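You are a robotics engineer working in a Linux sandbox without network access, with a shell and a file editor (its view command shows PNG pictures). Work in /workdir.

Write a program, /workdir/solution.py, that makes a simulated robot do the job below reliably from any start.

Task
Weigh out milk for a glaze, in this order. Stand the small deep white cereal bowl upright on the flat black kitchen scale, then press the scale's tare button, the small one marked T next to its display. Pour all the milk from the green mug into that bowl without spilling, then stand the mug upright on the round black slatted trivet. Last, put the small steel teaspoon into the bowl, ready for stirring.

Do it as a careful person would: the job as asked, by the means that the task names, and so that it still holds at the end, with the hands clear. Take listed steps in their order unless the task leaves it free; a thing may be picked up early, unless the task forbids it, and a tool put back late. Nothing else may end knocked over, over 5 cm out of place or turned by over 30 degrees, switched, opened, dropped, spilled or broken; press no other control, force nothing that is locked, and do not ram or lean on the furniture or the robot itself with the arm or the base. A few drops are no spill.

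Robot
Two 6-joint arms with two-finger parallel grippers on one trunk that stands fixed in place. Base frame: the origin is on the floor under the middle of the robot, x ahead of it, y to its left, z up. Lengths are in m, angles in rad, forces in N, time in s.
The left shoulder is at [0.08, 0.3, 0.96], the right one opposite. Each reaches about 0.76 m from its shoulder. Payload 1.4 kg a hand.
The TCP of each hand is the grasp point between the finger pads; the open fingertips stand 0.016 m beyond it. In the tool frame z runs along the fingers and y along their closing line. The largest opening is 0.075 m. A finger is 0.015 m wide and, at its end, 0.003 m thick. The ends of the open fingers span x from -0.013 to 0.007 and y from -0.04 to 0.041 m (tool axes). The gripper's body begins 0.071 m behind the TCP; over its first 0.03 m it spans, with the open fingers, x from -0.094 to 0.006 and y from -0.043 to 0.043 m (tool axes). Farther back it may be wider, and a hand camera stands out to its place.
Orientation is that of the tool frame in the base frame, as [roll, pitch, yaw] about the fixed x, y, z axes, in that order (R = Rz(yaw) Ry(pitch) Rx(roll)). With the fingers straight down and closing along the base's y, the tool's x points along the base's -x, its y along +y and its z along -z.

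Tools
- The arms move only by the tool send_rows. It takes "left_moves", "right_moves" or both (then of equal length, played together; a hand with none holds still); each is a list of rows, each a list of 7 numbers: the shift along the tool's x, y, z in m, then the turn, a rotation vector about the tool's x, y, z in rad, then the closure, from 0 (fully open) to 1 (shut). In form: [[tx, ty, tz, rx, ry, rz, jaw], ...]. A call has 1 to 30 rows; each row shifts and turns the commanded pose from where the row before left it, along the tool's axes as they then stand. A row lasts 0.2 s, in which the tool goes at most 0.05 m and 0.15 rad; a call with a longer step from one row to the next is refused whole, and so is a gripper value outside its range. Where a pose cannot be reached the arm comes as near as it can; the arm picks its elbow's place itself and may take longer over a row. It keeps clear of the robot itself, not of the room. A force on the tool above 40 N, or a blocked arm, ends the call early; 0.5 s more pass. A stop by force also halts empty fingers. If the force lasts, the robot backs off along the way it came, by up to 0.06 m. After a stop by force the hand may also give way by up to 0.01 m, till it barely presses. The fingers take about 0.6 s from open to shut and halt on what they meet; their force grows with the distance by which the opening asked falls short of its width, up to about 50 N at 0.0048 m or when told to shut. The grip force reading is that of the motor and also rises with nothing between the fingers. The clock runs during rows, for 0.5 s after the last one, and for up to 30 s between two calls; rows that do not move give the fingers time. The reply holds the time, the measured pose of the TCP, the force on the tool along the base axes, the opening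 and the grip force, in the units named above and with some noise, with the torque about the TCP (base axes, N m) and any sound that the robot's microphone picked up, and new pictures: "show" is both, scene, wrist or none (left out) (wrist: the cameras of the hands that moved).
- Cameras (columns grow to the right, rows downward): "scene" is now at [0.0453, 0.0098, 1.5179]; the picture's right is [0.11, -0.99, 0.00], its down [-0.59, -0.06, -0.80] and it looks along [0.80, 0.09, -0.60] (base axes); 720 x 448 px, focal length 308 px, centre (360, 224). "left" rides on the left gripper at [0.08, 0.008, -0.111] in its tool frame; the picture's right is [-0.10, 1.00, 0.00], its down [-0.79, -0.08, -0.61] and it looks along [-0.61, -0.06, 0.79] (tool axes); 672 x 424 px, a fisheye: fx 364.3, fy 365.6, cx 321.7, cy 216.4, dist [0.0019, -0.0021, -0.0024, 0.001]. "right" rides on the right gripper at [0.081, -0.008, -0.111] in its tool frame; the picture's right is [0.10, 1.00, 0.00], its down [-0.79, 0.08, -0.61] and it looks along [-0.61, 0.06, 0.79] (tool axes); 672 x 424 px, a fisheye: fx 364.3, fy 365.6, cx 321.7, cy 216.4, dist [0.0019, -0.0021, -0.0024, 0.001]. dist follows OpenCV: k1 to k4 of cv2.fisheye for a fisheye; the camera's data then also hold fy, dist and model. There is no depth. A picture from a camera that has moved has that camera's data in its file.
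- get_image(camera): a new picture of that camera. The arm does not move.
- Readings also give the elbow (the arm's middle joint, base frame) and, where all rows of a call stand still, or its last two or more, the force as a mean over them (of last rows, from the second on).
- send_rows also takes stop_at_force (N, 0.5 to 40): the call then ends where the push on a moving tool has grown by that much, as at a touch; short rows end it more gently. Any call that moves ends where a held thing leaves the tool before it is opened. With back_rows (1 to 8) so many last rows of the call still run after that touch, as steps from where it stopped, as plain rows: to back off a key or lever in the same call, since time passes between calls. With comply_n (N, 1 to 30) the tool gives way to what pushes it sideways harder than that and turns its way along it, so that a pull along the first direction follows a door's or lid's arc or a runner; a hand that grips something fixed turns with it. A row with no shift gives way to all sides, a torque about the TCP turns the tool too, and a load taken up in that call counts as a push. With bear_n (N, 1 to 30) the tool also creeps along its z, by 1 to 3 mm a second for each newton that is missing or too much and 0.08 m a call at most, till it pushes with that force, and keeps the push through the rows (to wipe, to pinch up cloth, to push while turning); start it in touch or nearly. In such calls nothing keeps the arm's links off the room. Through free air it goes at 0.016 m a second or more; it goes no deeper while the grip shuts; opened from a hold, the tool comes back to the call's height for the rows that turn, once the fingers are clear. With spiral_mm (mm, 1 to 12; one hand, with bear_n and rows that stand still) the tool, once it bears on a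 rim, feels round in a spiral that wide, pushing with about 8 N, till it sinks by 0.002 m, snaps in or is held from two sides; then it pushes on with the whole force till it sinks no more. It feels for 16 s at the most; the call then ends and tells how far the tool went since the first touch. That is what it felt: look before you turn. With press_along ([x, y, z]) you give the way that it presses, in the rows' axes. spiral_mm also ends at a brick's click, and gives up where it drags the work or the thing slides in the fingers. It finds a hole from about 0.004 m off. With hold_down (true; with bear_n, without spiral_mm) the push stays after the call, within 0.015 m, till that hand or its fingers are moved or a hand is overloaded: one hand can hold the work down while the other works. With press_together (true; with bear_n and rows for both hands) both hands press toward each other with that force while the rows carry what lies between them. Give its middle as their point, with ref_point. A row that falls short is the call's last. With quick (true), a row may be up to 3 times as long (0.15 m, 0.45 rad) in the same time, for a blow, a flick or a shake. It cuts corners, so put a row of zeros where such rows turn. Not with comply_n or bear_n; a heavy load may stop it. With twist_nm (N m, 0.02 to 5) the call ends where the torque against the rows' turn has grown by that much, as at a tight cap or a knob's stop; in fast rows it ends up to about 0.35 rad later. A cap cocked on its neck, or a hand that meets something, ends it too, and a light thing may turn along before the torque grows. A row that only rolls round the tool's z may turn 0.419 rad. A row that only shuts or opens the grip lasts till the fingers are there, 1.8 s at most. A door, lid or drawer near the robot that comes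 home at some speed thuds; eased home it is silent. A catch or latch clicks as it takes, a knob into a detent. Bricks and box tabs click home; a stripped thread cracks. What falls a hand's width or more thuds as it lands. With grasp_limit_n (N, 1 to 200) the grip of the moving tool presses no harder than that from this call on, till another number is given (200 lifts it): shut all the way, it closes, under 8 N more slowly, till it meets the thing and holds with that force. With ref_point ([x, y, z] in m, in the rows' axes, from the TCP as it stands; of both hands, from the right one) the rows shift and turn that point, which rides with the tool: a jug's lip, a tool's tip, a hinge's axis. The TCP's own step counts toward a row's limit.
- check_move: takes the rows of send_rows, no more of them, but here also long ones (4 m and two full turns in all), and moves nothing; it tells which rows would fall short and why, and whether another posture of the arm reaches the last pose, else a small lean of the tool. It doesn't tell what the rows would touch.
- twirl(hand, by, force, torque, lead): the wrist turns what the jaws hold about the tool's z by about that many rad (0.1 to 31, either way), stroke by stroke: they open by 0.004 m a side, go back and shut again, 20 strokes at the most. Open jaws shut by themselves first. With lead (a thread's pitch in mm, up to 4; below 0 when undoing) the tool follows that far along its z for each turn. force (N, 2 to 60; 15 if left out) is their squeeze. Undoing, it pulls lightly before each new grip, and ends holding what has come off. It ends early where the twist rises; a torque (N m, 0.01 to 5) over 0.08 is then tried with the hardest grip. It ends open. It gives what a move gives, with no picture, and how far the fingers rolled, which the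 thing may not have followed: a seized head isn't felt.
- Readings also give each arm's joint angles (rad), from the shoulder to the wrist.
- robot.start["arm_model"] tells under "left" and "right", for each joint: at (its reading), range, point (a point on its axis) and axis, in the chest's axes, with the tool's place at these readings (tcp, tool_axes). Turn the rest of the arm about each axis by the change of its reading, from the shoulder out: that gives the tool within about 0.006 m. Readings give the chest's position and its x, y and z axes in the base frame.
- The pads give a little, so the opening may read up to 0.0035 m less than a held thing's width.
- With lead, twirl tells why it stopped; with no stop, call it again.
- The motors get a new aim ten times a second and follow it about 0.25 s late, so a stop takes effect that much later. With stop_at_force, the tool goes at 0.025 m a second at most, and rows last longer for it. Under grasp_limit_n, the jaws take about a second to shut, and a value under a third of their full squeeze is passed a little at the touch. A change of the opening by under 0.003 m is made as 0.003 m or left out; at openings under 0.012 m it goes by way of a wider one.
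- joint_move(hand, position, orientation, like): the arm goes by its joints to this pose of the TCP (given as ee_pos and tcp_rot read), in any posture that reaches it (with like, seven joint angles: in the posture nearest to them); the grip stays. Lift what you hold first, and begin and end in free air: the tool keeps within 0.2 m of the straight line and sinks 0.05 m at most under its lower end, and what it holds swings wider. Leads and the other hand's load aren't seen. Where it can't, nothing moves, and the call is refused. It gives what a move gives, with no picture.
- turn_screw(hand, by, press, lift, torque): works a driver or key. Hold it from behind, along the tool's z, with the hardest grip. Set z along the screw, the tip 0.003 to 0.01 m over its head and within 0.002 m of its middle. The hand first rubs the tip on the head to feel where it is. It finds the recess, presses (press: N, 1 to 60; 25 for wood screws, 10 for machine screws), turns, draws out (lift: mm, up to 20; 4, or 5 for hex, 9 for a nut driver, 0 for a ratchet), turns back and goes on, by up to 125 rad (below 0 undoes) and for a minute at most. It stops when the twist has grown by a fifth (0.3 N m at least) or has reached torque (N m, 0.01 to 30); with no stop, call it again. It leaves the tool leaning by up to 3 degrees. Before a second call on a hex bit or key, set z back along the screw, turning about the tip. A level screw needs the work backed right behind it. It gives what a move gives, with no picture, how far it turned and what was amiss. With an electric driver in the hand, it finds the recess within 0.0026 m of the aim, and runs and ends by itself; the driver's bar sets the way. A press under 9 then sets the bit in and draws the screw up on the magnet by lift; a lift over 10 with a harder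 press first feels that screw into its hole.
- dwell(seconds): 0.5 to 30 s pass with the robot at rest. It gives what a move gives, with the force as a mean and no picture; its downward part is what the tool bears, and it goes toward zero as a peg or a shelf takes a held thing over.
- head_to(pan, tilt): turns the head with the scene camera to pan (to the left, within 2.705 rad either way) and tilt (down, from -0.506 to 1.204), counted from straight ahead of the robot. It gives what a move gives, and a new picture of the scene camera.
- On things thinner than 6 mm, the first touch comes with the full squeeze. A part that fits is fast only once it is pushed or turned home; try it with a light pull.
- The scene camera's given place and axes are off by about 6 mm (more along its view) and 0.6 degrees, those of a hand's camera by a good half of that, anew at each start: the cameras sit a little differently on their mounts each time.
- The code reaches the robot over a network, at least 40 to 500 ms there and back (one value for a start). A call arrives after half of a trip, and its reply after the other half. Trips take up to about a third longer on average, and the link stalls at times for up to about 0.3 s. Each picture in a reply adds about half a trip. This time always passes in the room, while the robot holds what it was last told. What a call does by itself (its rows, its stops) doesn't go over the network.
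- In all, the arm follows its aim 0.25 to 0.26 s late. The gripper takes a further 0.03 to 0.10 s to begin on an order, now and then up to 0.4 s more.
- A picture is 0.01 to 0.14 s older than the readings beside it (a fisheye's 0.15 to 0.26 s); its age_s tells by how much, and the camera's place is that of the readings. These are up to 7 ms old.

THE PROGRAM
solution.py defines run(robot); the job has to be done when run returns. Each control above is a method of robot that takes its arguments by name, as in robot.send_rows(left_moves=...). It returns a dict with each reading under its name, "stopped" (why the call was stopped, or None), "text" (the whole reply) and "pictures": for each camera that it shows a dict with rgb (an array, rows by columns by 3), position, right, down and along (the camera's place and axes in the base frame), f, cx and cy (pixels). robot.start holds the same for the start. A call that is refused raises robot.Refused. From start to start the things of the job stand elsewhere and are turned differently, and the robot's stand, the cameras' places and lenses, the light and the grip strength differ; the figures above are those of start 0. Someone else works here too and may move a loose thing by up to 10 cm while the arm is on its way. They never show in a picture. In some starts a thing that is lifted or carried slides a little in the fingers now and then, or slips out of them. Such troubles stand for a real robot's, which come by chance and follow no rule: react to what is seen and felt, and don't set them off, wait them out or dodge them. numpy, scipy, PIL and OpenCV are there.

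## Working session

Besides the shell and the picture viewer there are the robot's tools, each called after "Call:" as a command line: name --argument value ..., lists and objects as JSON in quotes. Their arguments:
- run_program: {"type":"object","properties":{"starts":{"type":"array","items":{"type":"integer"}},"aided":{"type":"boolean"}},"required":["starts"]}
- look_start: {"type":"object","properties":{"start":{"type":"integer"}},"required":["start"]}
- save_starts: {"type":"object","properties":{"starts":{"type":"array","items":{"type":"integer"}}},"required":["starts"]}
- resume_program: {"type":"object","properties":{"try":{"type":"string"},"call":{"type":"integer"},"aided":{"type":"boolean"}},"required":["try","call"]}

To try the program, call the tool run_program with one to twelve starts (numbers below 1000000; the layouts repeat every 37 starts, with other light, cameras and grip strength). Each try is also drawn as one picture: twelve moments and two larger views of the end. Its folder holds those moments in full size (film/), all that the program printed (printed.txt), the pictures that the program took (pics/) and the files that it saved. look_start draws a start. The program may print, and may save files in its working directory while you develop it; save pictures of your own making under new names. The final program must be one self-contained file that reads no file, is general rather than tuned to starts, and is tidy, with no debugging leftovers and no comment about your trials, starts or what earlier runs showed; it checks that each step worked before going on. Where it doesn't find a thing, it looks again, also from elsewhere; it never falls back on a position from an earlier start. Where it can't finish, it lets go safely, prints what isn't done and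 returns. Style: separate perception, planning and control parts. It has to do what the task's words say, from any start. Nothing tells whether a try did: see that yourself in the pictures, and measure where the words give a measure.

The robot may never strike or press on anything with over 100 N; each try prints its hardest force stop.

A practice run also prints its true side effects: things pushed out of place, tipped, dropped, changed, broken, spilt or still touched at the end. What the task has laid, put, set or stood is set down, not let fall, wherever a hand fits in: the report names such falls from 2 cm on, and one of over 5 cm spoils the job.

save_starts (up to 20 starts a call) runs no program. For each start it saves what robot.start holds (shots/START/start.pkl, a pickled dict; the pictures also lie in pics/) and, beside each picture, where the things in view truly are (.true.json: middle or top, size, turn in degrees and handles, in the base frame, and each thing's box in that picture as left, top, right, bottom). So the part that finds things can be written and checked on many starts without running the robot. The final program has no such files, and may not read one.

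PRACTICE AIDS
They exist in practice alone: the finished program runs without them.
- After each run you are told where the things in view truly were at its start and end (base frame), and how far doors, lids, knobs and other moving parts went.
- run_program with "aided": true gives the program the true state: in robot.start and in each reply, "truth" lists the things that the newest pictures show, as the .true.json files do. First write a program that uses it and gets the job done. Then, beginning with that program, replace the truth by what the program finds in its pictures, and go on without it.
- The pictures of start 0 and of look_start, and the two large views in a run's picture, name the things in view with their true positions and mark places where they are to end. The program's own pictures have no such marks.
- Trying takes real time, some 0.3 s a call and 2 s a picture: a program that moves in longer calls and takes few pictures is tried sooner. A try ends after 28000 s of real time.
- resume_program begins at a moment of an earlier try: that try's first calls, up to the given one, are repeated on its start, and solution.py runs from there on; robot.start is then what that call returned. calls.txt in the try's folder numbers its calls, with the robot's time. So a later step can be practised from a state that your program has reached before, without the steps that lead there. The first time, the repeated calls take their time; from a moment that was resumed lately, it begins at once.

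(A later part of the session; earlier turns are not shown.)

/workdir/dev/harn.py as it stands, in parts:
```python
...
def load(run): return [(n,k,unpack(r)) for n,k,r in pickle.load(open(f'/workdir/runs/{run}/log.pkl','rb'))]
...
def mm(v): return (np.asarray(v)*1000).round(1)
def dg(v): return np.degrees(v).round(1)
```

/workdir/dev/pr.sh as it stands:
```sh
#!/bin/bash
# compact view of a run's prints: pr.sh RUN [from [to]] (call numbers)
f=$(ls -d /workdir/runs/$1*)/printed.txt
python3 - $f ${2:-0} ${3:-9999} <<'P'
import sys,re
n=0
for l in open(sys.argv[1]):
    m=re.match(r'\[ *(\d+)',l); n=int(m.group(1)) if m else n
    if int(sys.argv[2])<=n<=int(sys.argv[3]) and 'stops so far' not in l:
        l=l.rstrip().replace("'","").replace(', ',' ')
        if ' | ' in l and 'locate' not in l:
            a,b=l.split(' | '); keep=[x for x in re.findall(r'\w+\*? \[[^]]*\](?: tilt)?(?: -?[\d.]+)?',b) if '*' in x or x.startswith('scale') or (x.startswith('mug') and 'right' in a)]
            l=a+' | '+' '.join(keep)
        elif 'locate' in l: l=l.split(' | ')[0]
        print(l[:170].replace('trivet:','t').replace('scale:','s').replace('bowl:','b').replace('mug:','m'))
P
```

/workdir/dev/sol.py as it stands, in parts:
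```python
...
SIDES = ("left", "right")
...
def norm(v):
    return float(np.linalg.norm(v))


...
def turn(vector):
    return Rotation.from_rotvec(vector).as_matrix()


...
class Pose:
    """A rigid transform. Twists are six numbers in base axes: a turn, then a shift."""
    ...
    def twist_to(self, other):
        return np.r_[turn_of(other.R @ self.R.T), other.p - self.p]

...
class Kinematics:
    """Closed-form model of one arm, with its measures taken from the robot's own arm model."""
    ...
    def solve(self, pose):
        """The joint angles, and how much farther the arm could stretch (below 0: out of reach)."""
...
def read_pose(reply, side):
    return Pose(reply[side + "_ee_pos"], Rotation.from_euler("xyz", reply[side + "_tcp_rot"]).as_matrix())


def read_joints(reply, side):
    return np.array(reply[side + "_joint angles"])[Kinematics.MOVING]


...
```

View /tmp/m.png

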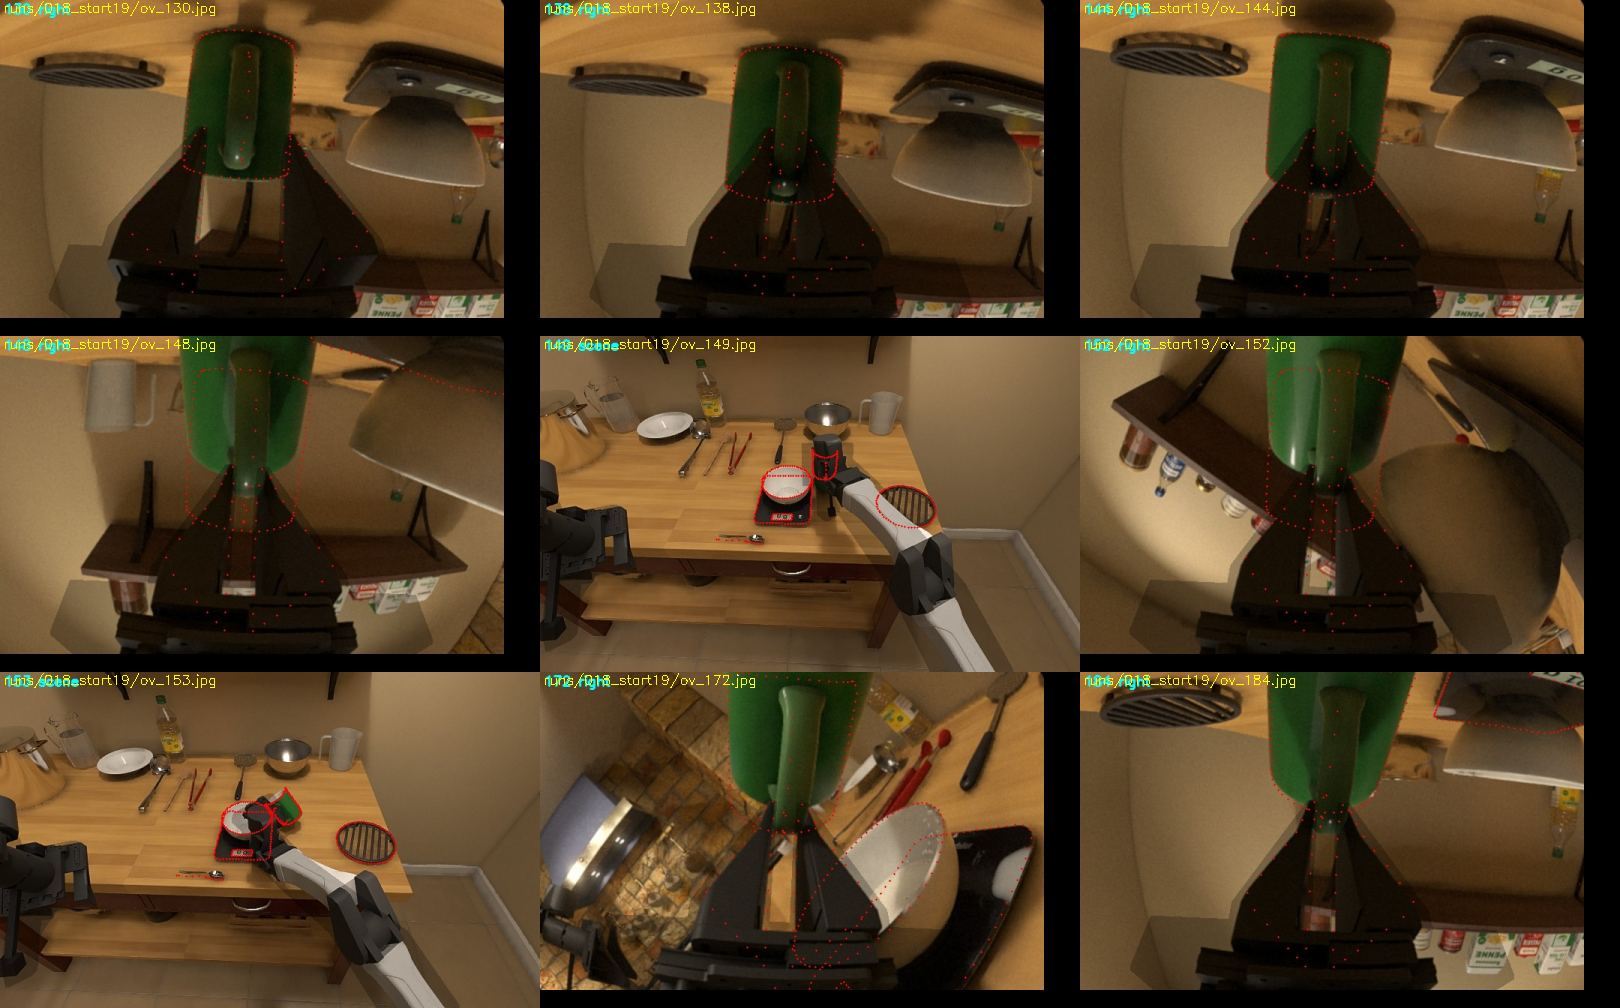

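```bash
cd /workdir; for r in 018_start0 018_start30 013_start7 014_start7 015_start7 ; do echo == $r; bash dev/pr.sh $r | grep -E "mug\*|lift right|opening 1[0-9]" | cut -c1-150 | head -16; done
```

```text
== 018_start0
[ 26    49]  -> opening 10.3 weight 3.3
[147   310]  lift right mug 3.5
[152   319]   -> opening 13.8 weight 3.7
[153   319] right {m 0.91} hand [-0.0 -0.0 -0.0] 0.0 | scale [-10.6 9.1] 1.3 mug* [-7.1 6.8 0.6] tilt 2.5
[154   319] scene {m 0.83 s 0.82 t 1.0 b 0.95} | scale [-10.7 9.0] 1.3 mug* [-6.9 5.0 2.2] tilt 3.5
[157   327] right {m 0.96} hand [0.0 -0.0 -0.0] 0.0 | scale [-10.7 9.0] 1.3 mug* [-5.6 9.1 1.7] tilt 6.7
[158   327] scene {s 0.88 t 1.0 b 0.95} | scale [-10.7 9.0] 1.3 mug* [-5.6 9.1 1.7] tilt 6.7
[161   334] right {m 0.96} hand [0.0 0.0 -0.0] 0.0 | scale [-10.7 9.0] 1.3 mug* [-8.2 5.3 1.8] tilt 39.1
[162   334] scene {s 0.87 t 0.8 b 0.96} | scale [-10.7 9.0] 1.3 mug* [-8.2 5.3 2.8] tilt 39.1
[181   375] right {m 1.0 s 0.87 b 1.0} hand [-2.4 4.3 -2.6] 0.3 | scale [-10.8 9.3] 1.2 mug* [-8.1 7.1 3.4] tilt 115.7
[182   375] scene {m 0.78 s 0.85 t 0.98 b 0.9} | scale [-10.7 9.2] 1.2 mug* [-9.5 6.7 2.3] tilt 116.2
[190   396]  left {m 0.92 s 0.99 t 0.5 b 1.0} hand [0.3 1.1 0.5] 0.1 | scale [-10.6 9.9] 1.2 mug* [-5.6 4.5 -1.5] tilt 10.7
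[193   401]  right {m 0.93} hand [0.0 -0.0 -0.0] 0.0 | scale [-10.6 9.9] 1.2 mug* [-6.1 4.3 -1.7] tilt 10.0
[194   401]  scene {m 0.79 s 0.82 t 1.0 b 0.95} | scale [-10.7 9.7] 1.2 mug* [-5.4 3.4 -1.0] tilt 10.2
[197   408]  right {m 0.96} hand [-0.0 0.0 0.0] 0.0 | scale [-10.7 9.7] 1.2 mug* [-4.5 4.6 -1.2] tilt 0.9
[198   408]  scene {m 0.76 s 0.82 t 1.0 b 0.92} | scale [-10.8 9.6] 1.2 mug* [-4.0 6.2 -0.9] tilt 0.1
== 018_start30
[ 22    39]  -> opening 10.4 weight 4.7
[ 78   133]  lift right mug 3.5
[ 84   144]   scene {m 0.93 s 0.76 b 0.97} | scale [11.5 -16.1] -0.8 mug* [7.4 -20.2 -0.4] tilt 1.9
[ 85   144] right {m 0.98 s 1.0} hand [-0.4 -0.9 -0.5] 0.9 | scale [11.2 -16.8] -0.9 mug* [9.0 -23.0 2.1] tilt 2.5
[ 86   144] scene {m 0.59 s 0.74 b 0.97} | scale [11.2 -16.5] -0.9 mug* [9.5 -21.7 1.4] tilt 2.2
[ 89   149] right {m 1.0} hand [0.0 0.0 0.0] 0.0 | scale [11.2 -16.6] -0.9 mug* [8.4 -17.3 1.1] tilt 2.3
[ 90   149] scene {m 0.91 s 0.76 b 0.97} | scale [11.3 -16.2] -0.9 mug* [7.5 -17.7 1.1] tilt 2.4
[ 93   155] right {m 0.98 s 0.91} hand [-0.5 0.3 -1.6] 0.1 | scale [11.2 -16.5] -0.9 mug* [9.7 -20.6 1.9] tilt 38.8
[ 94   155] scene {s 0.74 t 0.76 b 0.95} | scale [11.2 -16.6] -0.9 mug* [9.7 -20.7 1.9] tilt 38.8
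[ 98   163]   scene {s 0.72 t 0.74 b 0.47} | scale [11.2 -16.7] -0.9 mug* [9.6 -19.2 3.7] tilt 56.1
[ 99   163] right {m 0.98 s 0.91} hand [-0.2 -1.0 -2.3] 0.1 | scale [11.0 -17.3] -1.0 mug* [9.8 -20.3 1.2] tilt 56.2
[100   163] scene {s 0.77 t 0.73 b 0.97} | scale [11.0 -17.3] -1.0 mug* [9.8 -20.3 1.2] tilt 56.2
[103   171] right {m 1.0} hand [-0.0 0.0 -0.0] 0.0 | scale [11.0 -17.3] -1.0 mug* [9.3 -21.1 0.7] tilt 1.6
[104   171] scene {m 0.88 s 0.77 b 0.84} | scale [11.1 -17.0] -1.0 mug* [8.7 -19.1 -0.1] tilt 2.1
[107   176] right {m 1.0 s 0.94} hand [0.6 0.0 -0.4] 0.2 | scale [11.0 -17.1] -1.0 mug* [9.8 -19.4 0.6] tilt 39.0
[108   176] scene {s 0.78 t 0.72 b 0.9} | scale [11.0 -17.2] -1.0 mug* [9.8 -19.4 0.6] tilt 39.0
== 013_start7
== 014_start7
[ 26    38]  -> opening 11.2 weight 3.3
== 015_start7
[ 25    37]  -> opening 11.0 weight 2.9
[ 77   117]  lift right mug 3.5
[ 82   125]   -> opening 13.9 weight 3.8
[ 83   125] right {m 0.96} hand [0.0 -0.0 -0.0] 0.0 | scale [-7.7 6.0] 0.1 mug* [-7.8 7.6 2.9] tilt 3.6
[ 84   125] scene {s 0.76 b 0.95} | scale [-7.7 6.0] 0.1 mug* [-7.9 7.7 2.9] tilt 3.6
[ 87   128] right {m 0.92 s 0.96} hand [0.9 -1.1 -2.5] 0.2 | scale [-7.3 6.9] 0.3 mug* [-5.9 7.7 -0.4] tilt 1.2
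[ 88   128] scene {s 0.83 t 1.0 b 0.94} | scale [-7.4 6.9] 0.3 mug* [-5.9 7.7 -0.4] tilt 1.2
[ 91   133] right {m 1.0 s 0.97} hand [0.1 -0.6 -1.2] 0.2 | scale [-7.5 6.4] 0.3 mug* [-9.2 5.9 -0.2] tilt 39.4
[ 92   133] scene {s 0.88 t 0.98 b 1.0} | scale [-7.6 6.3] 0.3 mug* [-9.2 5.9 -0.2] tilt 39.4
[111   167] right {m 0.94 b 0.9} hand [0.8 2.9 4.2] 0.2 | scale [-7.3 7.1] 0.3 mug* [-6.4 4.6 3.4] tilt 115.6
[112   167] scene {m 0.91 s 0.88 t 1.0 b 0.91} | scale [-7.3 7.0] 0.3 mug* [-8.1 3.2 1.8] tilt 116.5
[120   182]  left {m 0.66 s 1.0 t 0.43 b 1.0} hand [-0.4 0.8 -0.6] 0.3 | scale [-7.2 6.5] 0.3 mug* [-6.1 7.0 -0.8] tilt 1.9
[123   186]  right {m 1.0} hand [0.0 0.0 0.0] 0.0 | scale [-7.2 6.5] 0.3 mug* [-8.1 6.6 -2.9] tilt 6.6
[124   186]  scene {s 0.73 b 0.95} | scale [-7.3 6.5] 0.3 mug* [-8.1 6.7 -2.9] tilt 6.6
[127   191]  right {m 0.94 t 0.89} hand [-1.5 2.3 2.5] 0.4 | scale [-7.5 6.0] 0.3 mug* [-6.4 9.1 -1.5] tilt 0.3
[128   191]  scene {s 0.75 t 1.0 b 0.94} | scale [-7.5 6.0] 0.3 mug* [-6.4 9.1 -1.5] tilt 0.3
```

```bash
cd /workdir; bash dev/pr.sh 018_start30 0 125 | cut -c1-160
```

```text
[  0     0] ===== begin
[  4     7] ===== stand_bowl
[  4     7] survey scale trivet bowl mug spoon
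[  5     8]  scene {} |
[  5     8]  locate scale True [708.2 161.7 880.0] -83.6 0.88
[  5     8]  locate trivet True [570.8 -233.0 880.0] 155.4 1.00
[  5     8]  locate bowl True [662.6 446.0 880.0] -144.6 0.97
[  5     8]  locate mug True [740.9 -4.5 880.0] 179.0 0.83
[  5     8]  locate spoon True [486.4 217.4 880.0] 86.5 0.27
[  5     8] view left scale 60
[  7    14]  left {s 0.98 b 1.0 m 0.8} hand [-4.1 3.1 8.8] 3.2 | scale [3.2 1.5] -0.0
[  7    14] view left bowl 65 -15 -50
[ 10    19]  left {b 1.0} hand [4.5 2.0 -1.9] 0.4 | scale [6.5 -1.0] -0.1
[ 10    19] plan_bowl_grasp pitch 43.2 (0.1s)
[ 10    19] reach_for left bowl [66.8 12.3 55.9] 0.036
[ 14    26]  left {s 1.0 b 1.0} hand [5.2 4.2 -0.6] 1.5 | scale [10.1 -3.2] -0.1
[ 16    29]  left {b 0.93} hand [0.0 -0.7 0.0] 0.1 | scale [10.4 -3.5] -0.1
[ 17    31]  -> pitch 43.2 off [0.1 0.8 -0.4] 0.3
[ 17    31] lift left bowl 3.0
[ 18    32]  grip 0.0 -> 10.7
[ 20    36]  lag left [-2.6 0.1 -13.5] [0.1 1.0 0.5 0.2 0.4 0.7] lead [0.1 0.3 -0.6 0.5 0.3 0.3]
[ 22    39]  -> opening 10.4 weight 4.7
[ 22    39] set_down left bowl f scale
[ 23    39]  left {s 0.97 m 0.69} hand [0.2 0.2 -0.5] 0.2 | scale [11.4 -4.1] -0.1 bowl* [8.5 -0.3 -3.3] tilt 1.9
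[ 24    39]  scene {s 0.87 t 0.95 m 0.83} | scale [11.1 -4.5] -0.1 bowl* [8.5 -0.6 -3.3] tilt 1.9
[ 25    44]  lag left [2.5 -1.2 8.3] [-0.0 -0.2 -0.9 -0.3 -0.4 -0.2] lead [0.2 0.8 -0.6 0.5 -0.3 -0.2]
[ 26    44]  left {s 1.0} hand [-1.6 -2.5 -1.2] 0.1 | scale [13.1 -7.0] -0.1 bowl* [7.3 -2.5 -5.6] tilt 1.2
[ 27    44]  scene {s 0.98 t 0.98 m 0.85} | scale [13.0 -7.5] -0.1 bowl* [7.1 -2.9 -5.6] tilt 1.2
[ 29    48]  lag left [3.3 -0.1 8.1] [-0.1 -0.7 0.2 -0.9 -0.3 -0.5] lead [-0.1 -0.8 0.6 -0.5 -0.3 -0.3]
[ 31    53]  withdraw left
[ 35    61] survey bowl scale
[ 36    62]  scene {s 0.77 t 1.0 b 0.94 m 0.83} | scale [12.7 -8.0] -0.1
[ 36    62] ===== press_tare
[ 36    62] plan_press left pitch 54.0 (0.0s)
[ 36    62] view left scale 55 0 -60 [0.0 -0.086 0.018]
[ 38    66]  left {s 0.99 b 1.0 m 0.82} hand [-0.3 0.4 -0.9] 0.2 | scale [13.3 -8.4] -0.1
[ 41    73] left {s 1.0 b 1.0 m 0.86} hand [-0.2 -2.2 0.8] 0.1 | scale [13.5 -8.3] -0.1
[ 45    77] left {s 0.97 b 1.0 m 0.62} hand [-0.3 -1.4 -0.7] 0.3 | scale [14.1 -8.5] -0.1
      #49> heard: click
[ 50    86] view left scale 68 0 0 [0.0 -0.086 0.018]
[ 52    90]  left {s 0.99 t 0.81 b 0.97 m 0.84} hand [0.7 -2.1 -0.4] 0.5 | scale [14.1 -8.7] -0.2
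[ 52    90] display_width 0.4700000000000001 (0.0s)
[ 55    95] ===== pour_milk
[ 55    95] survey bowl mug
[ 56    97]  scene {s 0.76 t 1.0 b 0.95 m 0.83} | scale [14.0 -9.0] -0.2
[ 56    97] pouring_pitches [30.0 27.0 24.0 35.0 21.0] (1.0s)
[ 56    97] take_mug [0.524 0.471 0.419 0.611 0.367]
[ 56    97]  find_handle right
[ 56    97]   view right mug 45 30 -75
[ 58   103]    right {s 0.89 t 1.0 b 0.96 m 0.93} hand [8.2 -18.4 -4.6] 2.3 | scale [12.8 -12.3] -0.5 mug [9.3 -14.3] -58.0
[ 58   103]   view right mug 45 -30 75
[ 62   112]    right {m 0.93} hand [-1.4 3.9 0.1] 0.9 | scale [12.5 -13.4] -0.6 mug [8.8 -15.4] -58.0
[ 62   112]   handle_yaw -125.9 max 17.8 at -128.0 (0.0s)
[ 62   112]   handle_yaw -125.9 max 17.8 at -128.0 (0.0s)
[ 62   112]  reach_for right mug [64.0 0.0 68.3] 0.045
[ 67   120]   right {m 0.92} hand [-1.6 2.2 0.9] 0.1 | scale [12.4 -13.8] -0.7 mug [8.5 -15.8] -2.9
[ 70   124]   right {m 0.91} hand [1.8 -5.2 1.7] 0.5 | scale [11.6 -16.0] -0.8 mug [7.3 -18.2] -2.9
[ 73   128]   -> pitch 27.0 off [0.2 3.1 -0.2] 0.3
[ 78   133]  locate mug True [777.9 -28.8 880.0] -144.5 0.95
[ 78   133]  lift right mug 3.5
[ 79   134]   grip 0.0 -> 13.9
[ 80   137]   lag right [-3.3 6.8 13.4] [0.5 -0.9 -0.8 0.9 -0.2 0.3] lead [0.4 -1.2 -0.5 -0.2 -0.0 0.4]
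[ 81   139]   lag right [-1.2 6.4 5.4] [0.4 1.8 -4.5 2.4 -0.2 0.3] lead [0.3 -0.3 -0.6 0.5 -0.1 0.2]
      #82> stopped in row 4 (right hand): the arm was blocked; the commanded pose is now the measured one
Setback: the right hand was stopped: stopped in row 4 (right hand): the arm was blocked; the commanded pose is now the measured one.
[ 82   141] recover
[ 83   143]  lag right [9.0 1.9 24.6] [-0.1 -2.3 2.7 -5.5 -0.3 0.1] lead [-0.0 -0.8 -0.2 0.5 -0.0 -0.1]
[ 83   143]  survey
[ 84   144]   scene {m 0.93 s 0.76 b 0.97} | scale [11.5 -16.1] -0.8 mug* [7.4 -20.2 -0.4] tilt 1.9
[ 84   144] ===== pour_milk
[ 85   144] right {m 0.98 s 1.0} hand [-0.4 -0.9 -0.5] 0.9 | scale [11.2 -16.8] -0.9 mug* [9.0 -23.0 2.1] tilt 2.5
[ 86   144] scene {m 0.59 s 0.74 b 0.97} | scale [11.2 -16.5] -0.9 mug* [9.5 -21.7 1.4] tilt 2.2
[ 87   146] lag right [7.6 0.4 34.0] [-0.3 -4.4 5.6 -7.7 -0.2 0.2] lead [0.2 -0.8 -0.5 -0.5 0.3 -0.3]
[ 88   149] lag right [-6.3 -5.4 -19.3] [-0.0 -1.4 5.1 -0.5 0.6 -0.2] lead [0.1 -0.7 0.3 -0.4 0.3 -0.3]
[ 89   149] right {m 1.0} hand [0.0 0.0 0.0] 0.0 | scale [11.2 -16.6] -0.9 mug* [8.4 -17.3 1.1] tilt 2.3
[ 90   149] scene {m 0.91 s 0.76 b 0.97} | scale [11.3 -16.2] -0.9 mug* [7.5 -17.7 1.1] tilt 2.4
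[ 91   153] lag right [-4.8 -6.8 -28.9] [-0.3 -0.5 4.4 0.3 0.4 0.0] lead [0.2 -0.6 -0.0 -0.5 0.3 -0.3]
[ 92   155] lag right [-1.3 -4.7 -20.0] [-0.3 0.2 1.6 1.3 -0.3 -0.3] lead [0.2 0.8 -0.6 -0.5 0.3 -0.3]
[ 93   155] right {m 0.98 s 0.91} hand [-0.5 0.3 -1.6] 0.1 | scale [11.2 -16.5] -0.9 mug* [9.7 -20.6 1.9] tilt 38.8
[ 94   155] scene {s 0.74 t 0.76 b 0.95} | scale [11.2 -16.6] -0.9 mug* [9.7 -20.7 1.9] tilt 38.8
[ 95   158] lag right [1.0 -1.7 -17.6] [-0.1 1.2 0.2 0.4 0.1 -0.2] lead [0.2 -0.8 0.6 -0.5 0.3 -0.3]
      #96> stopped in row 8 (right hand): the arm was blocked; the commanded pose is now the measured one
Setback: the right hand was stopped: stopped in row 8 (right hand): the arm was blocked; the commanded pose is now the measured one.
[ 96   161] recover
[ 97   162]  survey
[ 98   163]   scene {s 0.72 t 0.74 b 0.47} | scale [11.2 -16.7] -0.9 mug* [9.6 -19.2 3.7] tilt 56.1
[ 98   163]   locate bowl True [712.9 122.4 898.0] -168.5 0.97
[ 98   163] ===== pour_milk
[ 99   163] right {m 0.98 s 0.91} hand [-0.2 -1.0 -2.3] 0.1 | scale [11.0 -17.3] -1.0 mug* [9.8 -20.3 1.2] tilt 56.2
[100   163] scene {s 0.77 t 0.73 b 0.97} | scale [11.0 -17.3] -1.0 mug* [9.8 -20.3 1.2] tilt 56.2
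[101   168] lag right [-6.5 6.0 -17.8] [0.6 0.6 1.2 0.5 -0.5 -0.4] lead [-0.2 0.8 -0.6 0.5 -0.3 0.3]
[102   171] lag right [-5.2 5.9 -20.8] [0.4 0.0 3.2 -1.2 -0.7 -0.1] lead [-0.2 0.7 -0.5 0.4 -0.3 0.3]
[103   171] right {m 1.0} hand [-0.0 0.0 -0.0] 0.0 | scale [11.0 -17.3] -1.0 mug* [9.3 -21.1 0.7] tilt 1.6
[104   171] scene {m 0.88 s 0.77 b 0.84} | scale [11.1 -17.0] -1.0 mug* [8.7 -19.1 -0.1] tilt 2.1
[105   174] lag right [-4.8 1.7 -22.9] [0.2 -1.0 5.1 -1.5 -0.5 -0.0] lead [0.2 0.8 -0.5 -0.5 0.3 -0.3]
[106   176] lag right [-4.5 -1.4 -22.0] [0.0 -0.5 3.0 0.8 -0.3 0.3] lead [0.2 0.8 0.6 -0.5 0.3 -0.3]
[107   176] right {m 1.0 s 0.94} hand [0.6 0.0 -0.4] 0.2 | scale [11.0 -17.1] -1.0 mug* [9.8 -19.4 0.6] tilt 39.0
[108   176] scene {s 0.78 t 0.72 b 0.9} | scale [11.0 -17.2] -1.0 mug* [9.8 -19.4 0.6] tilt 39.0
      #109> stopped in row 8 (right hand): the arm was blocked; the commanded pose is now the measured one
Setback: the right hand was stopped: stopped in row 8 (right hand): the arm was blocked; the commanded pose is now the measured one.
[109   180] recover
[110   182]  survey
[111   183]   scene {s 0.75 t 0.69 b 0.91} | scale [11.0 -17.2] -1.0 mug* [9.3 -18.7 2.4] tilt 47.1
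[111   183] ===== pour_milk
[112   183] right {m 1.0 s 0.91} hand [-0.6 -0.5 -1.6] 0.1 | scale [10.9 -17.6] -1.0 mug* [8.7 -19.3 0.5] tilt 47.5
[113   183] scene {s 0.75 t 0.67 b 0.91} | scale [10.9 -17.7] -1.0 mug* [8.7 -19.3 0.5] tilt 47.5
[114   187] lag right [-8.2 8.2 -15.3] [0.6 -1.5 5.3 -2.1 -0.9 0.1] lead [-0.2 0.8 -0.6 0.5 -0.3 0.3]
[115   189] lag right [-10.6 6.5 -28.4] [0.6 -0.3 4.6 -0.5 -0.9 0.1] lead [-0.2 0.6 -0.2 0.3 -0.3 0.3]
[116   189] right {m 1.0} hand [-0.0 0.0 0.0] 0.0 | scale [10.9 -17.7] -1.0 mug* [8.5 -20.2 0.8] tilt 3.4
[117   189] scene {m 0.79 s 0.78 b 0.91} | scale [11.0 -17.2] -1.0 mug* [7.9 -19.0 -0.0] tilt 3.9
[118   193] lag right [-7.3 -0.4 -33.1] [0.2 -0.7 5.6 -0.4 -0.2 0.3] lead [0.2 0.8 -0.3 -0.5 0.3 -0.3]
[119   195] lag right [-5.2 2.2 -24.3] [0.2 -0.2 3.5 -0.1 -0.5 0.1] lead [0.2 0.8 0.6 -0.5 0.3 -0.3]
[120   195] right {m 0.98 s 1.0} hand [0.4 0.2 -0.1] 0.2 | scale [11.0 -17.3] -1.0 mug* [9.0 -18.7 0.2] tilt 38.8
[121   195] scene {s 0.76 t 0.72 b 0.37} | scale [11.0 -17.3] -1.0 mug* [9.0 -18.8 0.2] tilt 38.8
Setback: the bowl is not where it was.
[121   195] give_up
[121   195]  set_down right mug f
[122   195]   right {m 1.0 s 0.96} hand [0.2 0.2 -0.1] 0.1 | scale [11.0 -17.4] -1.0 mug* [8.8 -18.6 -0.0] tilt 38.9
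[123   195]   scene {s 0.78 t 0.72 b 0.37} | scale [11.0 -17.4] -1.0 mug* [8.8 -18.6 -0.0] tilt 38.9
[124   199]   lag right [-5.9 7.6 -17.8] [0.5 -0.1 3.0 -1.1 -0.7 0.2] lead [-0.2 0.8 -0.6 0.5 -0.3 0.3]
[125   199]   right {m 0.98} hand [-0.0 -0.0 0.0] 0.0 | scale [11.0 -17.4] -1.0 mug* [8.4 -20.1 0.1] tilt 0.6
```

```bash
cd /workdir/dev; cat > t_j.py <<'P'
from harn import *
import sys,glob
L=pickle.load(open(glob.glob(f'/workdir/runs/{sys.argv[1]}*')[0]+'/log.pkl','rb')); side=sys.argv[2]
K=Kinematics(L[0][2],side); print('straight',dg(K.straight),dg(K.limits).tolist(),K.upper,K.fore,K.link,K.wrist,K.base,K.offset)
cmd=read_pose(L[0][2],side)
for i,(n,k,r) in enumerate(L):
    if n=='joint_move' and k['hand']==side: cmd=Pose(k['position'],Rotation.from_euler('xyz',k['orientation']).as_matrix())
    for row in k.get(side+'_moves',[]): cmd=cmd@Pose(row[:3],turn(row[3:6]))
    if int(sys.argv[3])<=i<=int(sys.argv[4]) and n=='send_rows' and side+'_moves' in k:
        q,s=K.solve(cmd); print(i,len(k[side+'_moves']),r['t'],'cmd',dg(q),'slack',mm(s),'read-cmd',dg(read_joints(r,side)-q),mm(read_pose(r,side).p-cmd.p),r[side+'_wrist_force'],r['stopped'] and 'STOP')
    if r.get('stopped'): cmd=read_pose(r,side)
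P
OMP_NUM_THREADS=1 python t_j.py 018_start30 right 63 125; grep -n -B1 -A3 "blocked" ../runs/018_start30/calls.txt | cut -c1-300 | head -20
```

```text
straight 13.8 [[-148.0, 173.0], [-88.0, 118.0], [2.0, 175.0], [-88.0, 88.0], [2.0, 178.0], [-118.0, 118.0]] 0.26403880396638674 0.2522715005703181 0.07402855 [-0.04393252  0.         -0.16623955] [ 0.0601 -0.3     0.96  ] 0.020000249998437525
63 2 114.1 cmd [ 33.4  42.8  66.5  16.7 124.2  97.4] slack 53.7 read-cmd [-0.1  0.   0.4 -0.1 -0.4 -0.1] [-0.2 -0.8 -3.7] [3.4, 2.4, 0.2] None
64 17 118.2 cmd [16.8 51.3 41.9 24.4 77.5 -7.8] slack 15.4 read-cmd [ 0.2 -0.2 -0.5  0.3  0.3  0.5] [-1.   1.9  5.2] [-15.0, -3.1, -3.7] None
65 3 119.5 cmd [16.8 48.2 55.1 13.  77.5 -7.8] slack 33.2 read-cmd [ 0.1  1.4 -1.   1.   0.2  0.2] [  0.3   1.5 -11.7] [10.1, 2.9, 1.9] None
66 1 120.4 cmd [16.8 47.6 55.3 12.6 78.2 -7.6] slack 33.6 read-cmd [ 0.1  1.1 -0.7  0.8 -0.4 -0. ] [-0.8  2.1 -9.8] [7.0, 3.4, 1.0] None
68 6 122.7 cmd [17.6 60.6 39.  17.5 78.8 -6.8] slack 12.4 read-cmd [-0.3 -1.6  1.7 -1.2 -0.5 -0.5] [-0.8 -2.7  8.6] [-8.9, -3.1, -0.6] None
69 1 123.6 cmd [17.7 61.6 37.9 18.2 78.9 -6.7] slack 11.4 read-cmd [-0.4 -1.1  0.8 -0.7 -0.6 -0.3] [ 1.  -3.2  9.7] [-6.9, -3.1, 1.0] None
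71 5 125.8 cmd [18.4 63.6 36.3 16.4 79.9 -6.2] slack 9.9 read-cmd [-0.6 -0.1 -0.1  0.7 -0.3 -0.6] [ 0.5 -6.4 -0.2] [12.6, 2.7, 2.3] None
72 1 126.7 cmd [18.7 61.4 38.3 16.  79.2 -6.2] slack 11.8 read-cmd [-0.4  1.4 -0.4  0.5  0.1 -0.5] [  1.5  -5.6 -16. ] [17.1, 5.0, 0.8] None
73 1 127.6 cmd [18.5 60.7 37.7 16.  79.3 -6.3] slack 11.3 read-cmd [-0.1  1.3  0.3  0.6  0.2 -0.3] [ -1.   -3.3 -19. ] [-1.7, 0.1, -2.4] None
74 2 129.0 cmd [18.5 60.7 37.7 16.  79.3 -6.3] slack 11.3 read-cmd [-0.1  1.1  0.1  0.3  0.2 -0.1] [ -0.3  -2.7 -14.8] [7.4, 2.3, 0.8] None
75 2 130.3 cmd [18.5 60.7 37.7 16.  79.3 -6.3] slack 11.3 read-cmd [-0.1  1.  -0.1  0.9 -0.1 -0.1] [ -1.5  -2.6 -14.3] [-0.9, -0.5, -1.7] None
76 2 131.6 cmd [18.5 60.7 37.7 16.  79.3 -6.3] slack 11.3 read-cmd [-0.   1.  -0.7  1.7 -0.1 -0.1] [ -2.5  -1.4 -11.1] [-4.5, -2.0, -1.9] None
77 2 132.9 cmd [18.5 60.7 37.7 16.  79.3 -6.3] slack 11.3 read-cmd [ 0.1  1.  -0.5  0.9 -0.3 -0.3] [ -1.9   1.3 -10.7] [-0.4, -1.1, -0.1] None
79 2 134.5 cmd [18.5 60.7 37.7 16.  79.3 -6.3] slack 11.3 read-cmd [ 0.1  0.7  0.1  0.6 -0.5 -0.3] [ -2.6   2.1 -10.8] [-6.6, -2.6, -0.7] None
80 8 136.9 cmd [18.5 59.2 35.8 11.1 78.8 -6.1] slack 9.5 read-cmd [ 0.1  2.1  1.1  6.4  0.3 -0.4] [-13.8  -4.4 -57.5] [-6.7, -1.8, -5.0] None
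81 7 139.1 cmd [18.4 62.4 24.1 21.  78.7 -6.3] slack 2.1 read-cmd [ 0.1  4.  -2.6  7.2  0.4 -0.2] [ -9.5  -2.3 -53. ] [7.3, 3.7, -4.1] None
82 4 141.1 cmd [18.4 61.6 24.  19.1 78.5 -6.3] slack 2.1 read-cmd [ 0.3  3.9  1.8  9.7  0.8 -0.2] [-19.7  -5.7 -94.6] [1.3, -0.3, -0.9] STOP
83 4 142.6 cmd [18.6 60.9 24.2 23.5 78.5 -6.2] slack 2.2 read-cmd [-0.1  1.   4.6  0.8  0.5 -0.2] [ -4.1  -4.7 -49.8] [-4.2, -0.8, -7.9] None
87 5 146.5 cmd [21.9 59.1 24.2 20.8 79.3 -7. ] slack 2.2 read-cmd [-0.4 -1.1  7.9 -0.1  0.1  0.1] [ -4.6  -7.3 -49. ] [7.3, 2.8, -4.2] None
88 11 149.4 cmd [21.9 61.5 26.7 27.6 79.9 -7.3] slack 3.3 read-cmd [-0.2 -0.6  4.8  0.2  0.4  0. ] [ -6.4  -6.5 -29.5] [6.8, 2.5, -2.6] None
91 10 152.8 cmd [ 28.2  61.4  26.2  20.5  94.  -23.1] slack 3.1 read-cmd [-0.4  0.2  4.5  1.2  0.1  0.4] [ -4.6  -7.7 -42.7] [12.6, 5.5, -0.9] None
92 8 155.1 cmd [ 32.6  66.5  25.    8.4 103.4 -38.1] slack 2.5 read-cmd [-0.4 -0.2  2.5  3.  -0.7  0. ] [ -2.9  -6.7 -29.3] [-6.3, -4.1, -3.0] None
95 8 158.1 cmd [ 33.5  62.5  35.9  -5.7 105.  -46.9] slack 9.6 read-cmd [-0.3  2.9  0.1  3.6 -0.4  0.2] [  1.8  -1.9 -50.6] [-2.9, -2.5, -5.0] None
96 8 161.0 cmd [ 33.9  60.6  45.4 -18.7 103.9 -55.4] slack 19.6 read-cmd [-0.7  3.8 -0.9  6.   0.8  0.3] [  6.1  -9.  -62.5] [-0.3, -1.2, 0.2] STOP
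97 3 162.2 cmd [ 33.2  62.2  41.6 -13.5 104.8 -55.3] slack 15.1 read-cmd [-0.   1.9  2.6  1.7  0.1  0.2] [ -0.8  -0.6 -52. ] [-9.5, -7.9, -5.1] None
101 14 168.1 cmd [24.6 62.1 24.8 26.7 89.4 -1.9] slack 2.4 read-cmd [ 0.7  0.8  2.5  2.8 -0.1 -0.8] [-13.2   3.2 -38.3] [-4.6, -1.9, -4.7] None
102 9 170.6 cmd [24.6 61.8 24.8 25.8 89.4 -1.8] slack 2.4 read-cmd [ 0.6  0.5  4.5  1.9 -0.3 -0.6] [-13.2   2.4 -48.3] [-2.6, -0.2, -4.9] None
105 9 174.0 cmd [ 31.2  63.   24.9  14.5 104.4 -18.6] slack 2.4 read-cmd [ 0.  -0.8  6.4  2.  -1.   0.3] [ -9.7  -1.6 -48.9] [8.1, 4.8, -1.8] None
106 8 176.3 cmd [ 35.3  62.9  37.   -5.3 112.5 -35.1] slack 10.6 read-cmd [-0.1 -0.5  2.8  3.6 -0.7  0.7] [ -5.6  -3.1 -31.2] [-4.5, -3.7, -2.0] None
109 8 179.9 cmd [ 36.2  60.   45.8 -19.6 114.1 -43.9] slack 20.0 read-cmd [-0.8  2.4  1.7  6.4 -0.2  0.9] [  2.   -8.9 -66.5] [1.6, -1.0, -0.3] STOP
110 3 181.5 cmd [ 35.5  60.2  44.4 -14.1 114.  -43.1] slack 18.3 read-cmd [ 0.1  1.9  2.   2.5 -0.   0.2] [ -1.7  -0.1 -49.9] [12.1, 8.6, -3.7] None
114 12 186.9 cmd [24.3 61.7 24.7 27.1 88.2 -2.3] slack 2.4 read-cmd [ 0.8 -1.2  6.7  0.5 -0.5 -0.4] [-15.6   4.9 -38.3] [-11.7, -5.3, -6.1] None
115 9 189.4 cmd [24.3 62.  25.5 28.4 88.2 -2.4] slack 2.7 read-cmd [ 0.8 -0.3  5.2  0.8 -0.5 -0.3] [-14.4   5.  -37.7] [-1.3, -0.9, -4.2] None
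118 9 192.7 cmd [ 30.9  63.   25.3  16.7 103.3 -18.8] slack 2.6 read-cmd [ 0.1 -0.9  6.3  1.9 -0.7  0.6] [-10.5  -3.1 -45.3] [-2.4, -2.9, -3.7] None
119 8 195.0 cmd [ 35.1  63.4  35.3  -2.9 111.7 -35.1] slack 9.1 read-cmd [ 0.1 -0.3  3.4  2.5 -0.9  0.5] [ -6.4   0.5 -31.7] [1.5, 0.8, -0.7] None
124 10 199.2 cmd [22.4 64.1 25.  25.9 90.4 -1.3] slack 2.5 read-cmd [ 0.7 -0.3  4.1  0.3 -0.3 -0.2] [-11.    6.  -29.8] [-11.2, -4.3, -5.2] None
```

```bash
cd /workdir/dev; OMP_NUM_THREADS=1 python calls.py 018_start30 right bowl 92 123 | cut -c1-190; ls ../runs/018_start30; sed -n '80,84p;94,99p' ../runs/018_start30/calls.txt | cut -c1-400
cat > t_lag.py <<'P'
from harn import *
import sys,glob
out=[]
for f in sorted(glob.glob('/workdir/runs/*/log.pkl')):
  L=pickle.load(open(f,'rb'))
  if L[0][2].get('t',1)!=0: continue
  for side in SIDES:
    cmd=read_pose(L[0][2],side)
    for i,(n,k,r) in enumerate(L):
        if n=='joint_move' and k['hand']==side: cmd=Pose(k['position'],Rotation.from_euler('xyz',k['orientation']).as_matrix())
        for row in k.get(side+'_moves',[]): cmd=cmd@Pose(row[:3],turn(row[3:6]))
        if n=='send_rows' and side+'_moves' in k:
            t=cmd.twist_to(read_pose(r,side)); 
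            if norm(t[3:])>.05 or r['stopped']: print(f[14:26],side,i,len(k[side+'_moves']),mm(norm(t[3:])),dg(norm(t[:3])),r['stopped'] and r['stopped'][:70])
        if r.get('stopped'): cmd=read_pose(r,side)
P
OMP_NUM_THREADS=1 python t_lag.py
```

```text
92 send_rows 8 155.1 [ 705.8   31.5 1016.4] [-111.7   46.4  -87.1] [-6.3, -4.1, -3.0] 13.9 54.5  ([0.703, 0.134, 0.932], 122.0, [0.898, 0.966])
93 get_image ([0.703, 0.134, 0.932], 122.0, [0.898, 0.966])
94 get_image ([0.703, 0.134, 0.932], 122.0, [0.898, 0.966])
95 send_rows 8 158.1 [ 711.7   38.8 1014.4] [-101.8   40.4  -79.3] [-2.9, -2.5, -5.0] 13.9 53.8  ([0.703, 0.134, 0.932], 122.0, [0.898, 0.966])
96 send_rows 8 161.0 [ 713.9   35.4 1002.5] [-97.1  33.2 -75.5] [-0.3, -1.2, 0.2] 13.9 53.6  ([0.7, 0.138, 0.932], 119.0, [0.898, 0.966])
97 send_rows 3 162.2 [ 713.6   34.9 1005.2] [-97.4  33.  -75.9] [-9.5, -7.9, -5.1] 13.9 53.9  ([0.7, 0.138, 0.932], 119.0, [0.898, 0.966])
98 head_to 0 163.4 [ 713.6   34.9 1005.7] [-97.4  33.1 -75.8] [-1.2, -2.2, -4.8] 13.9 54.1  ([0.7, 0.138, 0.932], 119.0, [0.898, 0.966])
99 get_image ([0.7, 0.138, 0.932], 119.0, [0.898, 0.966])
100 get_image ([0.7, 0.138, 0.932], 119.0, [0.898, 0.966])
101 send_rows 14 168.1 [680.7  -5.6 982.2] [-176.    60.2 -149.3] [-4.6, -1.9, -4.7] 13.9 54.0  ([0.7, 0.138, 0.932], 119.0, [0.898, 0.966])
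102 send_rows 9 170.6 [682.   -5.7 979.2] [-176.7   60.5 -149.9] [-2.6, -0.2, -4.9] 13.9 54.6  ([0.7, 0.138, 0.932], 119.0, [0.898, 0.966])
103 get_image ([0.7, 0.138, 0.932], 119.0, [0.898, 0.966])
104 get_image ([0.7, 0.138, 0.932], 119.0, [0.898, 0.966])
105 send_rows 9 174.0 [ 690.7   21.6 1010.2] [-131.8   60.2 -110.9] [8.1, 4.8, -1.8] 13.9 53.5  ([0.7, 0.138, 0.932], 119.0, [0.898, 0.966])
106 send_rows 8 176.3 [ 693.3   42.6 1012.4] [-105.7   50.5  -89.2] [-4.5, -3.7, -2.0] 13.9 54.0  ([0.699, 0.139, 0.932], 119.0, [0.898, 0.966])
107 get_image ([0.699, 0.139, 0.932], 119.0, [0.898, 0.966])
108 get_image ([0.699, 0.139, 0.932], 119.0, [0.898, 0.966])
109 send_rows 8 179.9 [696.3  36.7 998.6] [-98.5  44.  -84.5] [1.6, -1.0, -0.3] 13.9 54.1  ([0.699, 0.139, 0.932], 119.0, [0.898, 0.966])
110 send_rows 3 181.5 [ 695.7   36.9 1004.1] [-99.   43.7 -84.8] [12.1, 8.6, -3.7] 13.9 53.6  ([0.699, 0.139, 0.932], 119.0, [0.898, 0.966])
111 head_to 0 182.7 [ 695.3   37.  1003.4] [-99.   43.7 -84.9] [5.5, 3.7, -3.6] 13.9 53.8  ([0.699, 0.139, 0.932], 119.0, [0.898, 0.966])
112 get_image ([0.699, 0.139, 0.932], 119.0, [0.898, 0.966])
113 get_image ([0.699, 0.139, 0.932], 119.0, [0.898, 0.966])
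114 send_rows 12 186.9 [677.4  -5.3 985.5] [-177.4   60.5 -149.3] [-11.7, -5.3, -6.1] 13.9 54.4  ([0.699, 0.139, 0.932], 119.0, [0.898, 0.966])
115 send_rows 9 189.4 [675.3  -7.  972.1] [-177.9   58.5 -149.8] [-1.3, -0.9, -4.2] 13.9 54.7  ([0.699, 0.139, 0.932], 119.0, [0.898, 0.966])
116 get_image ([0.699, 0.139, 0.932], 119.0, [0.898, 0.966])
117 get_image ([0.699, 0.139, 0.932], 119.0, [0.898, 0.966])
118 send_rows 9 192.7 [ 687.2   18.3 1000.9] [-135.1   58.6 -113.3] [-2.4, -2.9, -3.7] 13.9 54.3  ([0.699, 0.14, 0.932], 119.0, [0.898, 0.966])
119 send_rows 8 195.0 [ 693.    46.  1011.6] [-106.4   50.2  -88.7] [1.5, 0.8, -0.7] 13.9 54.5  ([0.697, 0.145, 0.932], 123.0, [0.898, 0.966])
120 get_image ([0.697, 0.145, 0.932], 123.0, [0.898, 0.966])
121 get_image ([0.697, 0.145, 0.932], 123.0, [0.898, 0.966])
122 get_image ([0.697, 0.145, 0.932], 123.0, [0.898, 0.966])
123 get_image ([0.697, 0.145, 0.932], 123.0, [0.898, 0.966])
calls.txt
ck_000_begin.pkl
ck_004_stand_bowl.pkl
ck_036_press_tare.pkl
ck_055_pour_milk.pkl
ck_084_pour_milk.pkl
ck_098_pour_milk.pkl
ck_111_pour_milk.pkl
film
film.png
log.pkl
ov_005.jpg
ov_007.jpg
ov_010.jpg
ov_014.jpg
ov_016.jpg
ov_023.jpg
ov_024.jpg
ov_026.jpg
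ov_027.jpg
ov_036.jpg
ov_038.jpg
ov_041.jpg
ov_045.jpg
ov_052.jpg
ov_056.jpg
ov_058.jpg
ov_062.jpg
ov_067.jpg
ov_070.jpg
ov_078.jpg
ov_084.jpg
ov_085.jpg
ov_086.jpg
ov_089.jpg
ov_090.jpg
ov_093.jpg
ov_094.jpg
ov_098.jpg
ov_099.jpg
ov_100.jpg
ov_103.jpg
ov_104.jpg
ov_107.jpg
ov_108.jpg
ov_111.jpg
ov_112.jpg
ov_113.jpg
ov_116.jpg
ov_117.jpg
ov_120.jpg
ov_121.jpg
ov_122.jpg
ov_123.jpg
ov_125.jpg
ov_126.jpg
ov_135.jpg
pics
printed.txt
solution.py
80 136.9 s send_rows
81 139.1 s send_rows
82 141.1 s send_rows
83 142.6 s send_rows
84 143.8 s head_to
94 155.7 s get_image
95 158.1 s send_rows
96 161.0 s send_rows
97 162.2 s send_rows
98 163.4 s head_to
99 163.8 s get_image
003_start4/l left 2 7 76.5 0.3 None
003_start4/l left 9 12 73.0 0.7 None
003_start4/l left 10 3 73.0 0.8 None
003_start4/l left 11 5 77.7 0.2 None
003_start4/l left 12 3 71.1 0.6 None
003_start4/l left 13 9 76.1 2.9 None
003_start4/l left 14 3 76.2 2.9 None
003_start4/l left 15 3 87.7 1.9 None
003_start4/l left 17 4 92.5 1.4 None
003_start4/l left 18 4 86.1 1.7 None
003_start4/l left 19 5 85.8 2.0 None
003_start4/l left 20 5 85.8 2.0 None
003_start4/l right 1 7 75.3 0.1 None
003_start4/l right 3 11 126.2 11.0 None
003_start4/l right 4 4 147.8 14.3 None
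003_start4/l right 5 4 160.8 15.0 None
003_start4/l right 6 4 144.6 11.1 None
003_start4/l right 7 6 126.9 14.3 None
003_start4/l right 8 8 110.7 14.2 None
005_start4/l right 11 7 12.2 1.2 stopped in row 1 (right hand): the held thing left the tool; the comma
007_start14/ right 24 5 53.9 7.4 None
015_start7/l right 80 7 63.8 9.6 None
015_start7/l right 81 2 64.0 9.9 None
015_start7/l right 82 2 64.1 9.9 None
015_start7/l right 86 2 52.7 8.4 None
015_start7/l right 89 9 67.8 9.8 None
015_start7/l right 90 8 58.1 9.1 None
015_start7/l right 103 3 52.7 7.2 None
015_start7/l right 107 3 54.8 7.6 None
015_start7/l right 113 7 52.1 7.0 None
015_start7/l right 114 7 56.2 7.7 None
015_start7/l right 125 3 50.7 7.4 None
018_start0/l right 76 2 9.1 0.9 stopped in row 1 (right hand): the held thing left the tool; the comma
018_start0/l right 99 2 26.1 2.9 stopped in row 2 (right hand): the held thing left the tool; the comma
018_start0/l right 155 17 50.9 8.2 None
018_start0/l right 156 3 51.8 8.5 None
018_start0/l right 159 10 71.1 10.6 None
018_start0/l right 173 3 52.3 6.7 None
018_start0/l right 177 3 52.9 7.1 None
018_start0/l right 183 7 57.6 7.6 None
018_start0/l right 184 7 61.0 8.0 None
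018_start0/l right 185 7 58.6 7.9 None
018_start0/l right 186 6 51.1 7.6 None
018_start19/ right 155 8 56.0 10.0 None
018_start19/ right 156 8 56.1 10.0 None
018_start19/ right 157 8 55.1 10.1 None
018_start19/ right 158 8 50.2 9.2 None
018_start19/ right 161 8 51.9 7.8 None
018_start19/ right 162 8 52.5 8.0 None
018_start19/ right 166 3 54.8 8.1 None
018_start19/ right 170 3 52.8 7.7 None
018_start19/ right 176 7 52.9 7.1 None
018_start19/ right 177 6 53.2 7.4 None
018_start19/ right 178 6 63.4 8.9 None
018_start30/ right 80 8 59.3 9.6 None
018_start30/ right 81 7 53.9 8.5 None
018_start30/ right 82 4 96.8 15.3 stopped in row 4 (right hand): the arm was blocked; the commanded pose
018_start30/ right 83 4 50.2 6.2 None
018_start30/ right 95 8 50.6 6.5 None
018_start30/ right 96 8 63.5 8.9 stopped in row 8 (right hand): the arm was blocked; the commanded pose
018_start30/ right 97 3 52.0 6.1 None
018_start30/ right 102 9 50.2 7.2 None
018_start30/ right 109 8 67.1 10.1 stopped in row 8 (right hand): the arm was blocked; the commanded pose
```

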